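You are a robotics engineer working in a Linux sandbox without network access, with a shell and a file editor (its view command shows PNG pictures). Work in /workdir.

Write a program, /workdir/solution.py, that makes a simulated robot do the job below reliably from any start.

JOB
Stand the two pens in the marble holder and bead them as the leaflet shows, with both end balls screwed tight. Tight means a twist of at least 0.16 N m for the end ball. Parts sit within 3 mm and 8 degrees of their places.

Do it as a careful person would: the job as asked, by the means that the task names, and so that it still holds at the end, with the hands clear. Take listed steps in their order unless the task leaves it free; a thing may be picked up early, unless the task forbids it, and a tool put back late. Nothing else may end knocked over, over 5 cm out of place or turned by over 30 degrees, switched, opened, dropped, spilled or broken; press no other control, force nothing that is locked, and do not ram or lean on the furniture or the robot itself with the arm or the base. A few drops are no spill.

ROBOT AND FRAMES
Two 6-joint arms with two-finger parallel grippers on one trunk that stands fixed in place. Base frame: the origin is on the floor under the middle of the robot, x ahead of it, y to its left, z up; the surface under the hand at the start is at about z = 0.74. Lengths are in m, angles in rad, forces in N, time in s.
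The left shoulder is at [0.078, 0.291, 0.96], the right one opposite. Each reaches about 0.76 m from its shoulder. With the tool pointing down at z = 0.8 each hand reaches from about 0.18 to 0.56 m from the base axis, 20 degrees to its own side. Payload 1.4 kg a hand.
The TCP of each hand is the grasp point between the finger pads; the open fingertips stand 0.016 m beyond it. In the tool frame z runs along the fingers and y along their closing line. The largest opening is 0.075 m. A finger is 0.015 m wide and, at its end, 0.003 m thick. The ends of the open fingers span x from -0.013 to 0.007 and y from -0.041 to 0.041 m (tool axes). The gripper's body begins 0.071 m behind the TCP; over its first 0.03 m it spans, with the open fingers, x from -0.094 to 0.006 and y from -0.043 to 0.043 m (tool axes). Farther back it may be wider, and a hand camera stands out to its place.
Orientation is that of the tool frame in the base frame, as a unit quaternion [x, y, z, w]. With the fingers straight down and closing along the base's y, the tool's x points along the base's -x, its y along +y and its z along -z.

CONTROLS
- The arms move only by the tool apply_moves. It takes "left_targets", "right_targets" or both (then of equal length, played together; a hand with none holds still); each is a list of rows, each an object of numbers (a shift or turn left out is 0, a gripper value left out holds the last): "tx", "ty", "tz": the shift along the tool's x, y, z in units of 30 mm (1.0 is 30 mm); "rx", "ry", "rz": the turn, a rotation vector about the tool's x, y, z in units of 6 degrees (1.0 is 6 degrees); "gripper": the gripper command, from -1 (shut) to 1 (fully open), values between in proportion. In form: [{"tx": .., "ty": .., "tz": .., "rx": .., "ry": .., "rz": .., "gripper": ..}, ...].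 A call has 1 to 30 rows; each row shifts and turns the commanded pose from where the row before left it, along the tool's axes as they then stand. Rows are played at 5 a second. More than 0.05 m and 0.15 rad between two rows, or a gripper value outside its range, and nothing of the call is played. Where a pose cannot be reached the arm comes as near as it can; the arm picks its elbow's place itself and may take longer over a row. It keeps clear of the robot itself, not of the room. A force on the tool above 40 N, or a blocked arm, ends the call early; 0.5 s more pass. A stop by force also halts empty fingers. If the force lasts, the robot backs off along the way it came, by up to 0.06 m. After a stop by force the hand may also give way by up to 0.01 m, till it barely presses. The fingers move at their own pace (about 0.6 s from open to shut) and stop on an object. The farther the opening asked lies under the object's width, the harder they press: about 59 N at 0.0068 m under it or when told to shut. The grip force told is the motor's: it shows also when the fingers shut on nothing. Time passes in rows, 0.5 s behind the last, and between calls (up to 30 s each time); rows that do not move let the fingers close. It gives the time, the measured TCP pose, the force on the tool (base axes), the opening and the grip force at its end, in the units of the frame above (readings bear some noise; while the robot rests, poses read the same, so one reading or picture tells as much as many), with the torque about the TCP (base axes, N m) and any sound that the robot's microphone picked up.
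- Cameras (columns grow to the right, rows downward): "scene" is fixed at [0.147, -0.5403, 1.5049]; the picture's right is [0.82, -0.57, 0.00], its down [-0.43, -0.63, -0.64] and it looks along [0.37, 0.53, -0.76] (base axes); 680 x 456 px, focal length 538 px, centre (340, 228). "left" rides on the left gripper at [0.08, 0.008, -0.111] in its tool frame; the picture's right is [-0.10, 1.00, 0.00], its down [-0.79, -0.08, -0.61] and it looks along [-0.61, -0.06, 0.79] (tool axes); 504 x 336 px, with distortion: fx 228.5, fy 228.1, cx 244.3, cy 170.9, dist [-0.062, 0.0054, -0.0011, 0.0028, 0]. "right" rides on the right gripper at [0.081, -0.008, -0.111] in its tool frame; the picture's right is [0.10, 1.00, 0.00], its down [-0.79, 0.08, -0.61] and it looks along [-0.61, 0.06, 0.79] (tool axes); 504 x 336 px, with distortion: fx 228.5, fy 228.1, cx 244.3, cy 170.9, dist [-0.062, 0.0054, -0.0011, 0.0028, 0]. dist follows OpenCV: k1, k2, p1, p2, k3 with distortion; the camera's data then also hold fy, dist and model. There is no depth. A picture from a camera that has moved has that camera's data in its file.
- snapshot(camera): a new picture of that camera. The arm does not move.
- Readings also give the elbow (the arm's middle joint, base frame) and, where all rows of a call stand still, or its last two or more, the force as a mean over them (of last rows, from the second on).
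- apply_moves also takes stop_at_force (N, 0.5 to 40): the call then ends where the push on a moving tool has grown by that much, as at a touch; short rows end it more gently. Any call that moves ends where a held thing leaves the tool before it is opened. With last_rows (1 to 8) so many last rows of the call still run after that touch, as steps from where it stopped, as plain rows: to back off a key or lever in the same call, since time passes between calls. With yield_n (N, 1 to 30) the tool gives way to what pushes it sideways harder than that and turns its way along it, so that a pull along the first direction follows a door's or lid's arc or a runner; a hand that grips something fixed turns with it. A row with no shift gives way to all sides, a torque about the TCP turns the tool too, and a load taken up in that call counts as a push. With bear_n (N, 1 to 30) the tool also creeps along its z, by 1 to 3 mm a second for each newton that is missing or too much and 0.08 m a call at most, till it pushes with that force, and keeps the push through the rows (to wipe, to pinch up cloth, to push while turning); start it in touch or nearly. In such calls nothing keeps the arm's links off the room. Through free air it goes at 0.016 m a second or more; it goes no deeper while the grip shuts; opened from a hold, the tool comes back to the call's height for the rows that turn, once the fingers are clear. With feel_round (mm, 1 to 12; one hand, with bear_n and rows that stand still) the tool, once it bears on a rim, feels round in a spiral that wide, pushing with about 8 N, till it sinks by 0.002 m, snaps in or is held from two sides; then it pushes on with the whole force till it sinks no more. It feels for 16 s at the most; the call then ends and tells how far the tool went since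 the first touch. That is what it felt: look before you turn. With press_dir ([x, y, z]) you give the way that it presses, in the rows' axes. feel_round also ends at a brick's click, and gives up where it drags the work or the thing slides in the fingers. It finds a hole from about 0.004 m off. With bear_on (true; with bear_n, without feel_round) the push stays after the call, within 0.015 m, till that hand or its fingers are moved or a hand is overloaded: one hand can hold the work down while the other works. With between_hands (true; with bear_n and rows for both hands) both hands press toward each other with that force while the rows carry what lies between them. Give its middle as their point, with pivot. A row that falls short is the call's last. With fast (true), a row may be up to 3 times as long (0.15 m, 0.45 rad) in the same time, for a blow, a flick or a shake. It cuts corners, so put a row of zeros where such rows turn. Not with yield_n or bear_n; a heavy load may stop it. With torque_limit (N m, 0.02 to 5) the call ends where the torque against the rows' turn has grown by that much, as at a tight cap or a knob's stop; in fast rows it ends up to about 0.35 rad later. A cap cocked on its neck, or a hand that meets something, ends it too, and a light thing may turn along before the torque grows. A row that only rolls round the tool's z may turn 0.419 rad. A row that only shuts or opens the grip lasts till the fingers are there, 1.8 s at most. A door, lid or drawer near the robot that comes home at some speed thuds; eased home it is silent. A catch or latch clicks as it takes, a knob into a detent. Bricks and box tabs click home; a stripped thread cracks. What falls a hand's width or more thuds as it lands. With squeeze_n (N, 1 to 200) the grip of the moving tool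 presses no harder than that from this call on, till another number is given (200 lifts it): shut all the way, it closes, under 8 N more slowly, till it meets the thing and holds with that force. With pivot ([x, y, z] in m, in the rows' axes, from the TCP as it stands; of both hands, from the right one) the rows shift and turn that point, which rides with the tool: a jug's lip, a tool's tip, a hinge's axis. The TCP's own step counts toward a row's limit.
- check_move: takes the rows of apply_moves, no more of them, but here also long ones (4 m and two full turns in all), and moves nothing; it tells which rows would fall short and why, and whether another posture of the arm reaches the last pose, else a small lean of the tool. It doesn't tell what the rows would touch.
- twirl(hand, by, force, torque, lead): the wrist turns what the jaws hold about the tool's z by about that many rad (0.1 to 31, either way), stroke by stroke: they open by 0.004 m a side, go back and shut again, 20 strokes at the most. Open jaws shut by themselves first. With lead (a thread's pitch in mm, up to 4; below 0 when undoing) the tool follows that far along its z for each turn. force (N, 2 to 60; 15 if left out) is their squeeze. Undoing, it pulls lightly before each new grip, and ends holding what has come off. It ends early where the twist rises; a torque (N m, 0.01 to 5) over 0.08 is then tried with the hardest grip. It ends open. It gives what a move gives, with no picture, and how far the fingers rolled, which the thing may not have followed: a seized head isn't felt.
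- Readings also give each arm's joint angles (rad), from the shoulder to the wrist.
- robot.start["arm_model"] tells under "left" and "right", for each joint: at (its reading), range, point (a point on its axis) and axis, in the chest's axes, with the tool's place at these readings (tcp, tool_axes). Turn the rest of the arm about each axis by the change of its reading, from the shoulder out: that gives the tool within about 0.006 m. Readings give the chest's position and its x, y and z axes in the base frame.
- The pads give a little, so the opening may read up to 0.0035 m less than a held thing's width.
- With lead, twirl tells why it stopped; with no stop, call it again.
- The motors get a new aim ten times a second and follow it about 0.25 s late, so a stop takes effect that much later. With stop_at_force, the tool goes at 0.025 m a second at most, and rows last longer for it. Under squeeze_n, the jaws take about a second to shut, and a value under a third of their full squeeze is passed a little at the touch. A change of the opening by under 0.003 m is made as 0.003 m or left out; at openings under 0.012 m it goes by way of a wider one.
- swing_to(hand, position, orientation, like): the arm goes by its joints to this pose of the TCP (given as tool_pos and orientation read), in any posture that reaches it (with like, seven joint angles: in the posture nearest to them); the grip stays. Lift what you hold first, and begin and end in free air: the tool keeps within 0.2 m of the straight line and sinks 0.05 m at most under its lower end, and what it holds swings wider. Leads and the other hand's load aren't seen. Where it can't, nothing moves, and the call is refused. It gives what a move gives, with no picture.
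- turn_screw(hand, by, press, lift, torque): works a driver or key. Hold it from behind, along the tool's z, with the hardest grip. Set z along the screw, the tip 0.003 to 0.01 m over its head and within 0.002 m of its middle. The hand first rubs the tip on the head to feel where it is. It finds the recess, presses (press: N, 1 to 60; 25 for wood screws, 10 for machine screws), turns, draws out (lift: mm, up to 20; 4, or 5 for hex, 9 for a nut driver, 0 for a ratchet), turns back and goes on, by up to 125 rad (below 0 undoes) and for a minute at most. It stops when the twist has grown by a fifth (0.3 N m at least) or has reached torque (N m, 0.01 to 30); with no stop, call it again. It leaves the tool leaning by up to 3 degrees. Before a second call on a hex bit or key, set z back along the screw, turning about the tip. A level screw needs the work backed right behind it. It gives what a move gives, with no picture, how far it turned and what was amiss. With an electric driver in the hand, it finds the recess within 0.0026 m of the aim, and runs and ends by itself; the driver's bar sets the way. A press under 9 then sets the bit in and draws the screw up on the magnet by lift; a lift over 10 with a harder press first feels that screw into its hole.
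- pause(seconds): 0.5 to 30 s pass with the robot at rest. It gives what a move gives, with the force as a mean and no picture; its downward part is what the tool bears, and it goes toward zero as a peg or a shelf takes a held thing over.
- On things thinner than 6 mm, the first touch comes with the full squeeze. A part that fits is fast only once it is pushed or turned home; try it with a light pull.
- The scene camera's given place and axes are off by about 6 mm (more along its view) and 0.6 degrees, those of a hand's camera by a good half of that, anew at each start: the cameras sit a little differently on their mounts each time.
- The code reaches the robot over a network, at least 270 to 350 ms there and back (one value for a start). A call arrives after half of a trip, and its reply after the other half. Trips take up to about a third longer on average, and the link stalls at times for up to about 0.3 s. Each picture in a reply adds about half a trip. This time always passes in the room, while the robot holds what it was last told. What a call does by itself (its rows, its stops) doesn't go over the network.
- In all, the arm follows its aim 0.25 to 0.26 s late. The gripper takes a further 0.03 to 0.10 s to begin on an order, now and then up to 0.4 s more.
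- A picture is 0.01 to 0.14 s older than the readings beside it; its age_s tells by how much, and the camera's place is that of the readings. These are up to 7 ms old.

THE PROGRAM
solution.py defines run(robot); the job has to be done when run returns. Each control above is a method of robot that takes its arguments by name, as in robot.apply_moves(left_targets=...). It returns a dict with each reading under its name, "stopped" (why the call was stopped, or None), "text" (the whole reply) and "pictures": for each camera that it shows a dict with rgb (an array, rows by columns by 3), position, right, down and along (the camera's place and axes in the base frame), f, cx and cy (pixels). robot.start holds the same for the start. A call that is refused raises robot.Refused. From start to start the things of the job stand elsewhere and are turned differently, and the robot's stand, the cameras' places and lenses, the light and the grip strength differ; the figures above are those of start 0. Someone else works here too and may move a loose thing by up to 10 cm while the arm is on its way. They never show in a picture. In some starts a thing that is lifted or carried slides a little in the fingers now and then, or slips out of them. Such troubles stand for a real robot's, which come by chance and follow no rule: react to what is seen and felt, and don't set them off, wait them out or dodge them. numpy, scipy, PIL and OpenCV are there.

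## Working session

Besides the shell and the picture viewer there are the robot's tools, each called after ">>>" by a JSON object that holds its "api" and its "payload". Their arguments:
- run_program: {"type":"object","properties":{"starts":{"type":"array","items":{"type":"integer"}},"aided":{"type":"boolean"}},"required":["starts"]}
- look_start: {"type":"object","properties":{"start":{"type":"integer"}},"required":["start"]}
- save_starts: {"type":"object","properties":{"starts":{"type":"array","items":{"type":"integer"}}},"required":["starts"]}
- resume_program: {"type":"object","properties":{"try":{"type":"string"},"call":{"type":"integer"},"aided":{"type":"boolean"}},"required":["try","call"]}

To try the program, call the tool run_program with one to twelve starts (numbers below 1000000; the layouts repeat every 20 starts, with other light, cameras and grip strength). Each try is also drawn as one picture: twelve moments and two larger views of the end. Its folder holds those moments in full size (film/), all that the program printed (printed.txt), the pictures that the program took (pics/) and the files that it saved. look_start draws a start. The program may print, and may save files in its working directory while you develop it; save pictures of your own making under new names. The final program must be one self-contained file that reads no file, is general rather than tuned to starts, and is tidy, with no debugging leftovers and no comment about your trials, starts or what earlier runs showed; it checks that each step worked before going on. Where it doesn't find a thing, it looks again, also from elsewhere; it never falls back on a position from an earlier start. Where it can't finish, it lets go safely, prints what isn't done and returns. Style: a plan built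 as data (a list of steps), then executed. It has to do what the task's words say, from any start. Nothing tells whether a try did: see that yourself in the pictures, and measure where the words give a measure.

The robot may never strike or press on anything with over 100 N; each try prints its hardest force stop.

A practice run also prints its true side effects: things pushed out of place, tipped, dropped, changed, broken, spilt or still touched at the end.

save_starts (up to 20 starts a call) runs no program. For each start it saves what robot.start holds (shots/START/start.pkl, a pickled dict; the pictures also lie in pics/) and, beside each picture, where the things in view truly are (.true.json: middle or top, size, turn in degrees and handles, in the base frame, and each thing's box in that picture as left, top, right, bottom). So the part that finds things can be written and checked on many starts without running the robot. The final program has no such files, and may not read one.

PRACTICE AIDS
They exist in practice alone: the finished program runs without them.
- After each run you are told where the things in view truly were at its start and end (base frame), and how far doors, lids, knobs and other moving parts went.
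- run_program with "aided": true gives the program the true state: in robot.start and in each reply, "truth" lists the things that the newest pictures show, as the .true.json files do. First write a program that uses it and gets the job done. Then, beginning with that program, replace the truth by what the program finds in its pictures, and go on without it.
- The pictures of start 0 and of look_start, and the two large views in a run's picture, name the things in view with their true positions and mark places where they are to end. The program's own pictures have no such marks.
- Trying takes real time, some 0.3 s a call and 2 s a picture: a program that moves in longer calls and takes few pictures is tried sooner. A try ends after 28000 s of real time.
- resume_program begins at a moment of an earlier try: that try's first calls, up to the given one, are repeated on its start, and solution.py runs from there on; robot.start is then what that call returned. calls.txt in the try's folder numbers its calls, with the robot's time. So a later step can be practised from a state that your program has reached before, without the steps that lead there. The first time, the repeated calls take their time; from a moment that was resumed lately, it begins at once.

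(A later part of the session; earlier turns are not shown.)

```bash
cd /workdir; cat src/p4_scene.py
```

```text
# ----------------------------------------------------------------------------------------------
# The things on the table
# ----------------------------------------------------------------------------------------------

@dataclass
class Kind:
    """A kind of bead: its profile (height and radius in mm, about its middle) and its tone."""
    profile: list
    tone: tuple
    wanted: int
    mirrored: bool = True

    def __post_init__(self):
        self.profile = np.array(self.profile + [(-h, r) for h, r in self.profile] * self.mirrored) / 1000
        self.foot, self.width = -self.profile[:, 0].min(), 2 * self.profile[:, 1].max() + 0.0006
        self.height = np.ptp(self.profile[:, 0])

    def rest_height(self, axis):
        """How high above the floor the middle lies when the axis points this way."""
        rise = axis[..., 2:]
        return (np.sqrt(np.maximum(1 - rise**2, 0)) * (self.profile[:, 1] + 0.0003)
                - rise * self.profile[:, 0]).max(-1)


ROUND = [(8, 4), (6, 6.4), (3, 8.4), (0, 8.7)]
HEXAGON = [(8, 4.3), (3, 9.1)]
DISC = [(4, 6.3), (2, 8.2), (0, 8.4)]
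BALL = [(7.2 * np.sin(a), 7.2 * np.cos(a)) for a in degrees_from(-15, 90, 15)] + [(-10.5, 3.7)]
KINDS = {
    "pink round": Kind(ROUND, (0.28, 0.22, 0.01), 2),
    "white disc": Kind(DISC, (-0.10, 0.14, 0.17), 2),
    "green melon": Kind([(8, 4), (6, 7.2), (3, 9.2), (0, 9.6)], (-0.25, -0.16, -0.02), 1),
    "teal round": Kind(ROUND, (-0.81, 0.03, -0.14), 1),
    "yellow hexagon": Kind(HEXAGON, (0.07, -0.59, 0.01), 1),
    "brown barrel": Kind([(8, 5.4), (4, 7.1), (0, 7.6)], (0.34, -0.29, -0.26), 1),
    "orange hexagon": Kind(HEXAGON, (0.40, -0.39, -0.07), 1),
    "end ball": Kind(BALL, (0.19, -0.47, -0.17), 2, mirrored=False),
    "red hexagon": Kind(HEXAGON, (1.08, 0.19, -0.26), 1),
    "blue round": Kind(ROUND, (-0.34, 0.51, -0.17), 1),
    "black disc": Kind(DISC, (0.0, 0.10, -0.35), 1),
}
WHITE, GREY = ((-0.12, 0.16, 0.10), (0.09, 0.10, 0.10)), ((-0.12, 0.24, -0.10), (0.09, 0.12, 0.12))
PEN_TONES = {"gold": ((0.15, -0.55, -0.12), (0.14, 0.18, 0.25)),
             "purple": ((0.22, 0.52, -0.13), (0.2, 0.2, 0.25))}

HOLDER_HALF, HOLDER_TOP, HOLE_OFFSET, HOLE_RADIUS = (0.065, 0.03, 0.028), 0.796, 0.035, 0.006
BOARD_HALF, BOARD_TOP, PEG_SHOULDER, PEG_TOP = (0.115, 0.052, 0.005), 0.75, 0.755, 0.762
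PEGS = np.stack(grid([-0.09, -0.03, 0.03, 0.09], [-0.028, 0.028], [0.0]), -1)
LEAFLET_HALF, LEAFLET_LEAN = (0.002, 0.21, 0.15), np.radians(26.5)
REST_HEIGHT, KIT_HEIGHT, KIT_BEGINS = 0.015, 0.07, -0.3

# Along a pen, from its middle towards the rod's end.
PEN_TIP, CONE_END, COLLAR, ROD_END = -0.081, -0.067, 0.009, 0.081
BALL_LOOSE, BALL_TIGHT = 0.0865, 0.0835
BARREL_RADIUS, ROD_RADIUS = 0.0055, 0.0015
ON_REST, ON_TABLE, STANDING = 0.758, TABLE + BARREL_RADIUS, 0.827


@dataclass(eq=False)
class Bead:
    """A loose bead or end ball. Its axis runs through the hole; a ball's points away from the collar."""
    name: str
    mark: Mark
    axis: np.ndarray = field(default_factory=UP.copy)

    @property
    def kind(self):
        return KINDS[self.name]

    @property
    def middle(self):
        return self.mark.place

    def boxes(self):
        return [Box(self.middle, (0, 0, 0), radius=self.kind.width / 2)]


@dataclass(eq=False)
class Pen:
    """A pen. Its axis points to the rod's end; once it stands, it has a hole and takes beads."""
    name: str
    middle: np.ndarray
    axis: np.ndarray
    hole: int = None
    beads: list = field(default_factory=list)

    def at(self, along):
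        return self.middle + along * self.axis

    def stack_top(self):
        return COLLAR + sum(KINDS[name].height for name in self.beads if name != "end ball")

    def lowering(self, name):
        """How far past the rod's end a bead's foot is brought before it is let go."""
        return 0.005 if name == "end ball" else min(0.028, ROD_END - self.stack_top() - 0.003)

    def boxes(self):
        parts = [(PEN_TIP + 0.005, COLLAR - 0.003, BARREL_RADIUS), (COLLAR, ROD_END, 0.003)]
        parts += [(COLLAR + 0.008, self.stack_top() - 0.006, 0.0105)] * bool(self.beads)
        parts += [(ROD_END, ROD_END + 0.006, 0.009)] * ("end ball" in self.beads)
        return [Box(self.at((low + high) / 2), (0, 0, abs(high - low) / 2), frame_along(self.axis), radius)
                for low, high, radius in parts]

    def stations(self, first=PEN_TIP, last=ROD_END):
        """Where along the pen its outline can be seen, with the radius there."""
        along = np.arange(first + 0.002, last - 0.001, 0.002)
        radius = np.interp(along, [PEN_TIP, CONE_END, COLLAR, COLLAR + 0.0001],
                           [0.001, BARREL_RADIUS, BARREL_RADIUS, ROD_RADIUS])
        bare = (along < COLLAR - 0.001) | (along > self.stack_top() + 0.002)
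        return along[bare], radius[bare]


def pen_outline(stations, middles, axes, eye):
    """Points and normals of a pen's outline, for one or many poses."""
    along, radius = (np.tile(values, 2)[:, None] for values in stations)
    side = unit(np.cross(axes, eye - middles))[..., None, :] * np.repeat([1, -1], len(along) // 2)[:, None]
    return middles[..., None, :] + along * axes[..., None, :] + radius * side, side


def rectangle_outline(half_x, half_y, height):
    points = [[x, y, height] for y in (half_y, -half_y) for x in np.linspace(-0.9, 0.9, 14) * half_x]
    points += [[x, y, height] for x in (half_x, -half_x) for y in np.linspace(-0.8, 0.8, 7) * half_y]
    return np.array(points), np.repeat([[0, 1, 0], [0, -1, 0], [1, 0, 0], [-1, 0, 0]], [14, 14, 7, 7], 0)


def placed(*outlines):
    """A function that gives the points and normals of outlines for poses (x, y and yaw)."""
    points, normals = (np.vstack(part) for part in zip(*outlines))

    def at_poses(poses, _eye):
        axes = np.swapaxes(turn(poses[..., 2:] * UP), -1, -2)
        return (poses * [1, 1, 0])[..., None, :] + points @ axes, normals @ axes
    return at_poses


HOLDER_OUTLINE = placed(rectangle_outline(*HOLDER_HALF[:2], HOLDER_TOP), *(
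    (HOLE_RADIUS * circle(12) + [x, 0, HOLDER_TOP], circle(12)) for x in (HOLE_OFFSET, -HOLE_OFFSET)))
BOARD_OUTLINE = placed(rectangle_outline(*BOARD_HALF[:2], BOARD_TOP))
LEAFLET_OUTLINE = placed(
    (np.linspace([0, -0.2, TABLE], [0, 0.2, TABLE], 40), np.tile([-1, 0, 0], (40, 1))),
    *((np.linspace([0, y, TABLE], [0.1 * np.tan(LEAFLET_LEAN), y, TABLE + 0.1], 10), np.tile([0, y, 0], (10, 1)))
      for y in (LEAFLET_HALF[1], -LEAFLET_HALF[1])))


def fit_outline(views, outline, start, steps, screens=(), first=2, paired=False):
    """The pose at which outline(poses, eye) fits the pictures best, and how well it does."""
    shown = [(view, view.shows(outline(np.array(start), view.eye)[0], screens)) for view in views]
    shown = [(view, seen) for view, seen in shown if seen.mean() > 0.2]
    if not shown:
        return np.array(start), 0.0
    best = start
    for gap, scale, reach in ((1.5, 1.0, first), (1.0, 0.3, 2)):
        best, fit = climb(lambda poses: sum(edge_score(view, *outline(poses, view.eye), gap, seen, paired)
                                            for view, seen in shown), best, np.multiply(steps, scale), 2, reach)
    return best, fit / sum(seen.mean() for _, seen in shown)


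def box_round(patch, height):
    """The smallest box of a given height that stands on the table round a patch of points."""
    middle, size, angle = cv2.minAreaRect(patch)
    return Box(np.r_[middle, TABLE], np.r_[np.divide(size, 2), height], turn(np.radians(angle) * UP))


def tone_miss(tones, kind):
    """How unlike a kind these tones are, in standard deviations."""
    spread = np.r_[0.05 + 0.12 * np.abs(kind.tone[:2]), 0.06]
    return norm((tones - kind.tone) / spread)


class Scene:
    """What is where, as far as the pictures have shown it."""

    def __init__(self, calibration):
        self.calibration = calibration
        self.holder = self.leaflet = self.table = None
        self.boards, self.kit, self.beads, self.pens = [], [], [], {}

    def holder_pose(self):
        return np.r_[self.holder.middle[:2], heading_of(self.holder.axes[:, 0])]

    def hole(self, side):
        return self.holder.middle + self.holder.axes @ [side * HOLE_OFFSET, 0, HOLDER_HALF[2]]

    def set_holder(self, pose):
        """Put the holder, and with it the pens that stand in it, at x, y and yaw."""
        self.holder = Box(np.r_[pose[:2], HOLDER_TOP - HOLDER_HALF[2]], HOLDER_HALF, turn(pose[2] * UP))
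        for pen in self.pens.values():
            if pen.hole:
                pen.middle, pen.axis = self.hole(pen.hole) + (STANDING - HOLDER_TOP) * UP, UP.copy()

    def obstacles(self, *but):
        things = [thing for thing in self.beads + list(self.pens.values()) if thing not in but]
        pegs = [Box(board.middle + board.axes @ peg, (0, 0, PEG_TOP - board.middle[2] - 0.003), radius=0.003)
                for board in self.boards for peg in PEGS]
        return ([box for box in (self.holder, self.leaflet) if box] + self.boards + pegs + self.kit
                + [box for thing in things for box in thing.boxes()])

    @contextmanager
    def without(self, bead):
        """The scene as it will be once a bead has been picked up."""
        beads, self.beads = self.beads, [other for other in self.beads if other is not bead]
        try:
            yield
        finally:
            self.beads = beads

    def screens(self, *but):
        """The boxes that may hide something lying on the table."""
        return [box for box in (self.holder, self.leaflet) if box] + [
            box for pen in self.pens.values() if pen.hole and pen not in but for box in pen.boxes()]

    def floor_at(self, point):
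        """The height on which a bead at this place rests."""
        for board in self.boards:
            local = (point - board.middle) @ board.axes * [1, 1, 0]
            if (np.abs(local) - BOARD_HALF < 0.004).all():
                return PEG_SHOULDER if norm(PEGS - local).min() < 0.008 else BOARD_TOP
        return TABLE

    def find_holder(self, views, area=WORK_AREA):
        """Look for the holder's white top with its two dark holes."""
        points = area_grid(HOLDER_TOP, area)
        tones = tone_map(views, points)
        dent = np.clip(tones[..., 2] - cv2.medianBlur(np.ascontiguousarray(tones[..., 2]), 5)
                       + tones[..., 2] - cv2.GaussianBlur(tones[..., 2], (0, 0), 5), -0.2, 0)
        template = frame_template(*HOLDER_HALF[:2], 0.005) + [(1, 0, 0, *HOLDER_HALF[:2])] + [
            (-0.5, x, 0, 0.004, 0.004) for x in (HOLE_OFFSET, -HOLE_OFFSET)]
        yaws = degrees_from(-90, 85, 5) + (self.holder_pose()[2] if self.holder else 0)
        fits = [fit_outline(views, HOLDER_OUTLINE, np.r_[place[:2], yaw], [0.002, 0.002, 0.03])
                for place, yaw, _ in matches(likeness(tones, *WHITE) + 4 * dent, points, template, yaws, 4)]
        pose, fit = max(fits, key=lambda fit: fit[1])
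        note("holder", pose, *[f[1] for f in fits])
        if fit > 0.25:
            self.set_holder(pose)
        return fit > 0.25

    def find_furnishing(self, views):
        """The leaflet, the boards, the table's edge and other kit: what is only to be avoided."""
        points = area_grid(BOARD_TOP)
        tones = tone_map(views, points, self.screens())
        template = [(1, 0.012, 0, 0.012, 0.21), (-1, -0.012, 0, 0.012, 0.21),
                    (-0.3, 0.01, 0.235, 0.01, 0.015), (-0.3, 0.01, -0.235, 0.01, 0.015)]
        foot, yaw, score = matches(likeness(tones, *WHITE), points, template, degrees_from(-45, 45, 1.5))[0]
        if score > 0.25:
            pose, fit = fit_outline(views, LEAFLET_OUTLINE, np.r_[foot[:2] + 0.01 * level(yaw)[:2], yaw],
                                  [0.002, 0.004, 0.01], self.screens(), 3)
            note("leaflet", turn(-yaw*UP)@(pose-foot), pose[2]-yaw, fit)
            axes = turn(pose[2] * UP) @ turn([0, LEAFLET_LEAN, 0])
            self.leaflet = Box(np.r_[pose[:2], TABLE] + axes @ (LEAFLET_HALF * np.array([1, 0, 1])),
                               LEAFLET_HALF, axes)
        self.find_boards(views, tones, points)
        wood = (norm(tones[..., :2]) < 0.08) & (tones[..., 2] > -0.2) & tones.any(-1)
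        self.table = box_round(np.vstack(patches(smoothed(wood, cv2.MORPH_OPEN, 7), points, 0.006)), 0.1)
        coloured = (norm(tones[..., :2]) > 0.16) & (norm(tones[..., :2] - GREY[0][:2]) > 0.2)
        coloured &= self.on_table(points, 0.01) & (self.leaflet_gap(points) > 0.03)
        for board in self.boards:
            coloured &= board.distance(points) > 0.002
        coloured = smoothed(smoothed(coloured, cv2.MORPH_OPEN, 3), cv2.MORPH_CLOSE, 5)
        self.kit = [box_round(patch, REST_HEIGHT if patch[:, 1].min() > KIT_BEGINS else KIT_HEIGHT)
                    for patch in patches(coloured, points, 0.0015)]

    def find_boards(self, views, tones, points):
        self.boards = []
        for place, yaw, score in matches(likeness(tones, *GREY), points, frame_template(*BOARD_HALF[:2], 0.005),
                                         degrees_from(-90, 88, 2), 6):
            if score > 0.2 and len(self.boards) < 2 and all(b.distance(place) > 0.05 for b in self.boards):
                pose, fit = fit_outline(views, BOARD_OUTLINE, np.r_[place[:2], yaw], [0.002, 0.002, 0.02],
                                   self.screens(), 3)
                note("board", (pose-place), pose[2]-yaw, fit)
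                self.boards.append(Box(np.r_[pose[:2], BOARD_TOP - BOARD_HALF[2]], BOARD_HALF, turn(pose[2] * UP)))

    def on_table(self, points, margin):
        return self.table.distance(points) < -margin

    def leaflet_gap(self, points):
        """How far in front of the leaflet, or beside it, the points lie."""
        if not self.leaflet:
            return np.inf
        local = (points - self.leaflet.middle) @ self.leaflet.axes
        return np.maximum(-local[..., 0], np.abs(local[..., 1]) - LEAFLET_HALF[1])

    def find_pen(self, name, views, area=WORK_AREA):
        """Look for a pen that lies on the rest or on the table."""
        template = [(1, 0, 0, 0.032, 0.004), (-0.5, 0, 0.012, 0.032, 0.003), (-0.5, 0, -0.012, 0.032, 0.003)]
        found = []
        for height in (ON_REST, ON_TABLE):
            points = area_grid(height, area)
            evidence = likeness(tone_map(views, points, self.screens()), *PEN_TONES[name])
            if height == ON_TABLE:
                for box in self.kit:
                    evidence[box.distance(points) < 0] = 0
            place, yaw, score = matches(evidence, points, template, degrees_from(0, 175, 5))[0]
            for way in (yaw, yaw + np.pi) if score > 0.15 else ():
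                pen = Pen(name, place + 0.033 * level(way), level(way))
                fit = self.fit_pen(pen, views, 0.005)
                found.append((fit + 0.1 * score, fit, pen))
                note(name, fit, score, 0, heading_of(pen.axis))
        _, fit, pen = max(found, key=lambda option: option[0], default=(0, 0, None))
        if fit > 0.25:
            self.pens[name] = pen
        return fit > 0.25

    def fit_pen(self, pen, views, step):
        """Fit a lying pen's place and heading to the pictures, and tell how well they fit."""
        start, yaw, stations = pen.middle, heading_of(pen.axis), pen.stations()
        axes = turn(yaw * UP)

        def pose_of(changes):
            return start + (changes * [1, 1, 0]) @ axes.T, level(yaw + changes[..., 2])

        change, fit = fit_outline(views, lambda changes, eye: pen_outline(stations, *pose_of(changes), eye),
                                  np.zeros(3), [step, 0.0015, 0.025], self.screens(), 3, True)
        pen.middle, pen.axis = pose_of(change)
        return fit

    def find_beads(self, views, names, area=WORK_AREA):
        """Look for beads of these kinds, apart from those already known."""
        taken = [box for thing in self.beads + list(self.pens.values()) for box in thing.boxes()]
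        taken += [Box(box.middle, box.half, box.axes, 0.015) for box in self.kit if box.half[2] == KIT_HEIGHT]
        blobs = []
        for height in (TABLE + 0.0085, BOARD_TOP + 0.01):
            blobs += [blob for blob in zip(*shared_blobs(views, area_grid(height, area), self.screens()))
                      if min((box.distance(blob[0]) for box in taken), default=1) > 0.004]
        blobs.sort(key=lambda blob: -blob[2])
        blobs = [blob for i, blob in enumerate(blobs) if self.on_table(blob[0], -0.01)
                 and all(norm((blob[0] - other[0])[:2]) > 0.014 for other in blobs[:i])]
        places, tones, strengths = (np.reshape([blob[k] for blob in blobs], shape)
                                    for k, shape in enumerate([(-1, 3), (-1, 3), -1]))
        usual = np.array([0.33 * norm(np.array(KINDS[name].tone)) for name in names])[:, None]
        cost = np.array([tone_miss(tones, KINDS[name])**2 for name in names]).reshape(len(names), -1)
        cost = cost + 3 * np.maximum(np.log(usual / strengths), 0)**2
        note("beads", [(name, np.sort(row)[:3].round(1).tolist()) for name, row in zip(names, cost)])
        for row, column in zip(*linear_sum_assignment(np.c_[cost, np.full((len(names),) * 2, 16)])):
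            if column < len(blobs):
                self.add_bead(names[row], places[column])
                for view in views:
                    self.sight(view, self.beads[-1], 0.006)

    def add_bead(self, name, place):
        place = np.r_[place[:2], self.floor_at(place) + KINDS[name].foot]
        self.beads.append(Bead(name, Mark(place, place, (0.004, 0.004, 0.0008))))
        self.calibration.marks.append(self.beads[-1].mark)
        return self.beads[-1]

    def fit_axis(self, bead, views):
        """Fit a lying bead's axis to close pictures. Gives middle, axis and the lead of 'upright'."""
        kind, floor = bead.kind, self.floor_at(bead.middle)
        screens = self.screens() + self.boards

        def pose_of(poses):
            axes = np.sin(poses[..., 2:3]) * level(poses[..., 3]) + np.cos(poses[..., 2:3]) * UP
            return np.concatenate([poses[..., :2], floor + kind.rest_height(axes)[..., None]], -1), axes

        def score(poses):
            middles, axes = pose_of(poses)
            total = 0
            for view in views:
                toward = unit(view.eye - bead.middle)
                points, normals = solid_outline(kind.profile, axes, toward, 24)
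                seen = view.shows(bead.middle + solid_outline(kind.profile, UP, toward, 24)[0], screens)
                total += edge_score(view, middles[:, None] + points, normals, 1.2, seen)
                if kind.mirrored and seen.mean() > 0.6:
                    total += 0.25 * hole_score(view, middles, axes, kind)
            return total / len(views)

        shifts = np.stack(grid(*[np.arange(-0.003, 0.0035, 0.001)] * 2), -1) + bead.middle[:2]
        fits = []
        for low, high in ((0, 0), (0.55, 1.57) if kind.mirrored else (1.55, 1.9)):
            tilts, ways = grid(np.arange(low, high + 0.01, 0.25), degrees_from(0, 350, 12) * bool(high))
            starts = np.unique(np.c_[tilts, ways], axis=0)
            starts = np.c_[np.repeat(shifts, len(starts), 0), np.tile(starts, (len(shifts), 1))]
            scores = np.concatenate([score(part) for part in np.array_split(starts, len(starts) // 500 + 1)])
            fits.append(climb(lambda poses: score(poses) - (poses[:, 2] < low) - (poses[:, 2] > high),
                              starts[np.argmax(scores)], [0.0005, 0.0005, 0.12, 0.1], 3, 1))
        lead = fits[0][1] - fits[1][1]
        return *pose_of(fits[int(lead < 0)][0]), lead

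    def sight(self, view, bead, search):
        """Measure a lying bead in a picture for the calibration. Gives a point on the ray, or None."""
        toward, distance = unit(view.eye - bead.middle), norm(view.eye - bead.middle)
        if toward[2] < 0.1 or distance > 0.55 or not view.shows(bead.middle):
            return None
        outline = solid_outline(bead.kind.profile, bead.axis, toward)
        screens = self.screens() + [other.boxes()[0] for other in self.beads
                                    if other is not bead and norm(other.middle - bead.middle) < 0.06
                                    and norm(view.eye - other.middle) < distance]
        seen = view.shows(bead.middle + 1.15 * outline[0], screens)
        if seen.mean() < 0.7:
            return None
        found, fit = measure(view, bead.middle, outline, search, seen / seen.mean())
        share = tint_share(view, found + 0.6 * outline[0][seen], bead.kind)
        if fit < 0.25 or share < 0.5:
            return None
        bead.mark.sightings.append((view, view.ray_to(found), 0.4))
        return found


def hole_score(view, middles, axes, kind):
    """How much darker than all round it the mouth of a bead's hole is, for many poses."""
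    facing = dot(axes, unit(view.eye - middles))
    outward = axes * np.sign(facing)[..., None]
    first = unit(np.cross(outward, [0.3, 0.5, 0.01]))
    ring = circle(8)[:, :2] @ np.stack([first, np.cross(outward, first)], -2)
    mouths = (middles + (kind.foot - 0.0004) * outward)[..., None, :]
    around, inside = (pick_pixels(view.sharp, view.project(points))[..., 2] for points in (
        mouths + 0.0042 * ring - 0.0008 * outward[..., None, :], mouths + 0.0008 * ring))
    contrast = np.sort(around, -1)[..., 1:4].mean(-1) - inside.mean(-1)
    return np.maximum(contrast / (np.abs(contrast) + 0.1), -0.3) * np.clip(np.abs(facing) / 0.25 - 0.5, 0, 1)


def tint_share(view, points, kind):
    """The share of these points that have a kind's tint, in light or in shade."""
    tints, tint = pick_pixels(view.sharp, view.project(points))[..., :2], np.array(kind.tone[:2])
    along = np.clip(tints @ tint / (tint @ tint), 0.55, 1.8)[..., None] * tint
    return (norm(tints - along) < 0.1 + 0.25 * norm(along)).mean(-1)


def note(*words):
    pass
```

```bash
cd /workdir; cat src/p6_look.py src/p3_calib.py src/p2a_view.py
```

```text
# ----------------------------------------------------------------------------------------------
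# Looking
# ----------------------------------------------------------------------------------------------


class Observer:
    """Takes pictures, and keeps the calibration and the scene up to date with them."""

    def __init__(self, robot):
        self.motion = Motion(robot)
        self.arms = self.motion.arms
        self.calibration = Calibration(self.arms)
        self.scene = Scene(self.calibration)
        self.planner = Planner(self.motion, self.scene)

    def obstacles(self, *but):
        return self.scene.obstacles(*but) if self.scene.table else [UNKNOWN_TABLE]

    def go(self, arm, q, pace=FAST):
        self.motion.travel(arm, q, self.obstacles(), pace)

    def park(self, arm):
        q = posture(arm, *PARKED)
        if np.abs(q - arm.q).max() > 0.08:
            self.go(arm, q)

    def open_wide(self, arm):
        if arm.width < FULLY_OPEN - 0.005:
            self.motion.grip(arm, FULLY_OPEN)

    def snap(self, arm):
        picture = self.motion.robot.snapshot(camera=arm.name)["pictures"][arm.name]
        arm.note_mount(picture)
        self.calibration.views.append(View(arm, self.motion.other(arm), picture))
        return self.calibration.views[-1]

    def look(self, arm, *but):
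        """Take a picture and refine the calibration with the lying beads that it shows."""
        view = self.snap(arm)
        for bead in self.scene.beads:
            if bead not in but:
                self.scene.sight(view, bead, 0.004)
        self.calibration.adjust()
        return view

    def look_at(self, target, distance, elevation=1.0, earlier=(), *but):
        """A picture of a place from above, from another side than the earlier pictures."""
        ways = [unit(view.eye - target) for view in earlier]
        for arm, q in self.planner.outlooks(target, distance, elevation, ways, self.scene.screens(*but)):
            self.park(self.motion.other(arm))
            path = self.motion.route(arm, q, self.obstacles())
            if path is not None:
                self.motion.follow(arm, path, FAST)
                self.open_wide(arm)
                return self.look(arm, *but)
        raise Trouble("no camera can be brought to look there")

    def survey(self):
        """Look over the table with both cameras, calibrate the arms and find what is there."""
        for arm in self.arms[::-1]:
            self.park(arm)
        views = []
        for arm in self.arms:
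            own = []
            for pose in SURVEY:
                self.go(arm, posture(arm, *pose))
                own.append(self.snap(arm))
            self.park(arm)
            views += own
        self.make_sense_of(views)

    def make_sense_of(self, views):
        scene, calibration = self.scene, self.calibration
        for arm in self.arms:
            own = [view for view in views if view.arm is arm]
            arm.error[LENS_SHIFT] = arm.expected_error[LENS_SHIFT] = fit_mount(own)
            for view in own:
                view.place()
            arm.table_tone += table_tone(own)
        calibration.bootstrap(views)
        for _ in range(2):
            scene.beads, calibration.marks = [], []
            scene.find_holder(views)
            scene.find_furnishing(views)
            for name in PEN_TONES:
                if name not in scene.pens:
                    scene.find_pen(name, views)
            scene.find_beads(views, [name for name, kind in KINDS.items() for _ in range(kind.wanted)])
            calibration.adjust(4)
        for view in views:
            view.forget()


# ----------------------------------------------------------------------------------------------
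# Calibration
# ----------------------------------------------------------------------------------------------


@dataclass(eq=False)
class Mark:
    """A point of the scene that pictures are tied to, with where it is expected and how surely."""
    place: np.ndarray
    expected: np.ndarray
    spread: tuple
    sightings: list = field(default_factory=list)


class Calibration:
    """Fits the arms' errors and the places of the marks to everything that has been sighted."""

    def __init__(self, arms):
        self.arms = arms
        self.views = []
        self.marks = []
        self.size = 2 * len(ERROR_SPREAD)

    def sight(self, views, rays, points):
        """Arm.sight for rays from pictures of both arms."""
        miss, by_point = np.zeros((len(rays), 2)), np.zeros((len(rays), 2, 3))
        by_error = np.zeros((len(rays), 2, 2, len(ERROR_SPREAD)))
        for i, arm in enumerate(self.arms):
            own = np.array([view.arm is arm for view in views])
            if own.any():
                miss[own], by_point[own], by_error[own, :, i] = arm.sight(
                    np.array([view.q for view in views])[own], rays[own], points[own])
        return miss, by_point, by_error.reshape(len(rays), 2, -1)

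    def correct(self, matrix, slope):
        """One Gauss-Newton step. The first unknowns are the errors; the steps of the others are returned."""
        spread = np.tile(ERROR_SPREAD, 2)
        matrix[:self.size, :self.size] += np.diag(spread**-2)
        slope[:self.size] += np.concatenate([a.error - a.expected_error for a in self.arms]) / spread**2
        step = -np.linalg.solve(matrix, slope)
        for arm, part in zip(self.arms, np.split(step[:self.size], 2)):
            arm.error += part
        for view in self.views:
            view.place()
        return step[self.size:]

    def bootstrap(self, views):
        """Draw blobs of like tone from different pictures together, and make marks of them."""
        found = [(view, *blob) for view in views for blob in zip(*find_blobs(view))]
        owners, rays, tones, strengths = (np.array(column) for column in zip(*found))
        trust = np.minimum(strengths, 0.3)**2
        alike = (np.exp(-(norm((tones[:, None] - tones) * [1, 1, 0.5]) / 0.25)**2)
                 * np.sqrt(np.outer(trust, trust)) / 0.09 * (owners[:, None] != owners))
        for radius in np.geomspace(0.035, 0.003, 25):
            ways = np.array([view.axes @ ray for view, ray in zip(owners, rays)])
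            eyes = np.array([view.eye for view in owners])
            ground = eyes + ways * ((0.752 - eyes[:, 2]) / ways[:, 2])[:, None]
            _, by_point, by_error = self.sight(owners, rays, ground)
            moves = -np.linalg.solve(by_point[..., :2], by_error)
            pull = alike * np.exp(-0.5 * (norm(ground[:, None] - ground) / radius)**2)
            shared = pull / np.sqrt(np.outer(pull.sum(1) + 1, pull.sum(1) + 1))
            web = (np.diag(shared.sum(1)) - shared) / radius**2
            self.correct(sum(moves[:, k].T @ web @ moves[:, k] for k in (0, 1)),
                         sum(moves[:, k].T @ web @ ground[:, k] for k in (0, 1)))
        free = np.ones(len(ground), bool)
        for seed in np.argsort(-pull.sum(1)):
            group = np.flatnonzero(free & (alike[seed] > 0.03) & (norm(ground - ground[seed]) < 0.007))
            if free[seed] and len(group) >= 3:
                group = np.r_[seed, group]
                free[norm(ground - ground[seed]) < 0.012] = False
                place = ground[group].mean(0)
                self.marks.append(Mark(place, place, (0.03, 0.03, 0.008),
                                       [(owners[i], rays[i], 1.0) for i in group[1:]]))
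        return self.adjust(6)

    def adjust(self, rounds=2):
        """Bundle adjustment, robust to wrong sightings. Returns the median miss in pixels."""
        index, views, rays, spread = (np.array(column) for column in zip(*(
            (i, *sighting) for i, mark in enumerate(self.marks) for sighting in mark.sightings)))
        expected = np.array([mark.expected for mark in self.marks])
        firmness = np.ravel([mark.spread for mark in self.marks])**-2
        for _ in range(rounds):
            places = np.array([mark.place for mark in self.marks])
            miss, by_point, by_error = self.sight(views, rays, places[index])
            by_marks = np.zeros((len(rays), 2, len(places), 3))
            by_marks[np.arange(len(rays)), :, index] = by_point
            weight = 1 / np.hypot(spread * PIXEL, norm(miss) / 1.5)
            rows = np.dstack([by_error, by_marks.reshape(len(rays), 2, -1)]) * weight[:, None, None]
            rows = rows.reshape(2 * len(rays), -1)
            matrix, slope = rows.T @ rows, rows.T @ (miss * weight[:, None]).ravel()
            matrix[self.size:, self.size:] += np.diag(firmness)
            slope[self.size:] += (places - expected).ravel() * firmness
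            for mark, step in zip(self.marks, self.correct(matrix, slope).reshape(-1, 3)):
                mark.place = mark.place + step
        return np.median(norm(miss)) / PIXEL


# ----------------------------------------------------------------------------------------------
# Pictures
# ----------------------------------------------------------------------------------------------

# In the tool frame, with y counted from the pad: a finger's corners, and its outline in the picture.
FINGER_CORNERS = np.array([[0.006, 0.003, 0.016], [0.006, 0, 0.016], [-0.007, 0, 0.016],
                           [0.006, 0.027, -0.052], [0.006, 0.027, -0.08], [0.006, 0, -0.08],
                           [-0.03, 0, -0.02], [-0.09, 0, -0.06]])
PALM_CORNERS = np.array([[0.006, y, z] for y in (-0.05, 0.05) for z in (-0.06, -0.11)])
FINGER_OUTLINE = np.array([[5.2, 23.6, -49.0], [5.2, 8.4, -11.3], [5.2, 3.8, 15.0], [5.2, 2.6, 16.6],
                           [-4.5, 0, 14.5], [-15.2, 0, 0.7], [-36.2, 0, -31.3]]) / 1000

PIXEL = 1 / 228

# Log colours to redness, blueness and lightness. Lightness counts less, as shadows change it.
TO_TONE = np.array([[1, -1, 0], [0, -1, 1], [0.12, 0.16, 0.07]], np.float32)


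def climb(score, start, steps, rounds=5, first=2):
    """The best point of a vectorised score, and its value, searched on ever finer grids."""
    best, steps = np.array(start, float), np.array(steps, float)
    for reach in [first] + [2 if len(steps) < 4 else 1] * rounds:
        options = best + np.stack(grid(*[np.arange(-reach, reach + 1)] * len(steps)), -1) * steps
        values = np.concatenate([score(part) for part in np.array_split(options, len(options) // 300 + 1)])
        best, steps = options[np.argmax(values)], steps * (0.4 if len(steps) < 4 else 0.65)
    return best, values.max()


def circle(count):
    return level(np.arange(count) * 2 * np.pi / count)


def pick_pixels(image, pixels):
    """The image's values at these pixel positions; zero outside it."""
    flat = np.zeros(((pixels.size // 2048 + 1) * 1024, 2), np.float32)
    flat[:pixels.size // 2] = pixels.reshape(-1, 2)
    values = cv2.remap(image, flat.reshape(-1, 1024, 2), None, cv2.INTER_LINEAR)
    values = values.reshape((-1,) + image.shape[2:])[:pixels.size // 2]
    return values.reshape(pixels.shape[:-1] + image.shape[2:])


class View:
    """A picture from a hand camera, with the readings at which it was taken."""

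    def __init__(self, arm, other, picture):
        self.arm, self.q, self.width = arm, arm.q.copy(), arm.width
        self.other_arm = other.balls(other.true_chain(other.q), other.width)
        self.rgb = np.ascontiguousarray(picture["rgb"], np.uint8)
        self.focal = np.array([picture["f"], picture["fy"]], np.float32)
        self.middle = np.array([picture["cx"], picture["cy"]], np.float32)
        self.distortion = [float(k) for k in picture["dist"]]
        self.place()

    def place(self):
        self.eye, self.axes = self.arm.camera(self.q)

    def pixels(self, local):
        """Pixel positions of points given in the camera's own frame."""
        x, y, z = np.moveaxis(local.astype(np.float32), -1, 0)
        behind = z < 0.3 * (np.abs(x) + np.abs(y))
        z = np.where(behind, np.float32(1), z)
        x, y = np.where(behind, np.float32(3), x / z), y / z
        k1, k2, p1, p2, k3 = self.distortion
        r2 = x * x + y * y
        scale = 1 + r2 * (k1 + r2 * (k2 + r2 * k3)) + 2 * (p1 * y + p2 * x)
        return np.stack([x * scale + p2 * r2, y * scale + p1 * r2], -1) * self.focal + self.middle

    def project(self, points):
        return self.pixels((points - self.eye) @ self.axes)

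    def ray_to(self, points):
        return unit((points - self.eye) @ self.axes)

    @cached_property
    def open_area(self):
        """1 where the own hand leaves the picture free, else 0."""
        point, lens = self.arm.mount()
        area = np.ones(self.rgb.shape[:2], np.uint8)
        finger = FINGER_CORNERS + [0, self.width / 2, 0]
        for corners in (finger, finger * [1, -1, 1], PALM_CORNERS):
            outline = self.pixels((corners - point) @ lens).round().astype(np.int32)
            cv2.fillConvexPoly(area, cv2.convexHull(outline), 0)
        return cv2.erode(area, np.ones((3, 3), np.uint8), borderValue=0)

    @cached_property
    def clear_area(self):
        """Like open_area, but also without the other arm."""
        area = self.open_area.copy()
        middles, radii = self.other_arm
        rims = middles[:, None] + 1.2 * radii[:, None, None] * (circle(8) @ self.axes.T)
        for rim in rims[(((rims - self.eye) @ self.axes)[..., 2] > 0.4 * norm(rims - self.eye)).all(-1)]:
            cv2.fillConvexPoly(area, cv2.convexHull(self.project(rim).round().astype(np.int32)), 0)
        return area

    def shows(self, points, screens=()):
        """Which points are in the picture and hidden neither by an arm nor by one of the boxes."""
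        seen = np.array(pick_pixels(self.clear_area, self.project(points)) > 0)
        for box in screens:
            seen[seen.copy()] = ~box.hides(self.eye, points[seen])
        return seen

    def tones(self, blur):
        """The picture in tones, counted from that of the table."""
        tones = np.log(self.rgb + np.float32(16)) @ TO_TONE.T - self.arm.table_tone
        return cv2.GaussianBlur(tones, (0, 0), blur)

    @cached_property
    def sharp(self):
        return self.tones(0.6)

    def forget(self):
        """Drop the picture itself; the readings stay for the calibration."""
        for name in ("rgb", "open_area", "clear_area", "sharp"):
            self.__dict__.pop(name, None)


def fit_mount(views):
    """How far the camera sits from its given place, told by the outline of the open fingers."""
    view = views[0]
    point, lens = view.arm.mount_read
    share = np.linspace(0.05, 0.95, 10)[:, None]
    edges, outward = [], []
    for side in (1, -1):
        corners = (FINGER_OUTLINE + [0, view.width / 2, 0]) * [1, side, 1] - point
        for a, b in zip(corners, corners[1:]):
            along = unit(view.pixels(b @ lens) - view.pixels(a @ lens))
            edges += list(a + share * (b - a))
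            outward += [side * along[::-1] * [-1, 1]] * len(share)
    backdrop = np.percentile([v.rgb.mean(-1) for v in views], 70, axis=0).astype(np.float32)
    shift = np.zeros(3)
    for blur, step, reach in ((3.0, 0.002, 7), (1.0, 0.0005, 3)):
        slope = np.dstack(np.gradient(cv2.GaussianBlur(backdrop, (0, 0), blur))[::-1])
        shift = climb(lambda shifts: dot(pick_pixels(slope, view.pixels((edges - shifts[:, None]) @ lens)),
                                         outward).mean(-1), shift, [step] * 3, 3, reach)[0]
    return shift


def edge_score(view, points, normals, gap=1.0, weights=1.0, paired=False):
    """How sharply the tone changes across an outline, given as points and normals in space.

    If its two halves are paired as the sides of something long, the weaker side counts for both.
    """
    rays = points - view.eye
    across = normals - rays * (dot(normals, rays) / dot(rays, rays))[..., None]
    across = unit(across) * (norm(rays) * PIXEL * gap)[..., None]
    inner, outer = (pick_pixels(view.sharp, view.project(points + way)) for way in (-across, across))
    step = norm(inner - outer)
    if paired:
        step = 0.2 * step + 0.8 * np.minimum(step, np.roll(step, step.shape[-1] // 2, -1))
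    return (weights * step / (step + 0.2)).mean(-1)


def solid_outline(profile, axis, toward, count=32):
    """The outline of a small convex solid of revolution seen from a direction, about its middle."""
    ways = circle(count) @ frame_along(toward).T
    along = (axis @ ways.T)[..., None]
    support = (along * profile[:, 0] + np.sqrt(np.maximum(1 - along**2, 0)) * profile[:, 1]).max(-1)
    reach = support[..., None, :] / np.maximum(ways @ ways.T, 1e-3)
    return reach.min(-1)[..., None] * ways, ways[reach.argmin(-1)]


def measure(view, middle, outline, search, weights=1.0):
    """Shift an outline across the line of sight to where it fits best. Gives that place and the fit."""
    points, normals = outline
    across = frame_along(unit(view.eye - middle))[:, :2].T
    step = 0.7 * PIXEL * norm(view.eye - middle)
    shift, fit = climb(lambda shifts: edge_score(
        view, middle + (shifts @ across)[:, None] + points, normals, weights=weights),
        [0, 0], [step, step], 2, int(search / step) + 1)
    return middle + shift @ across, fit
```

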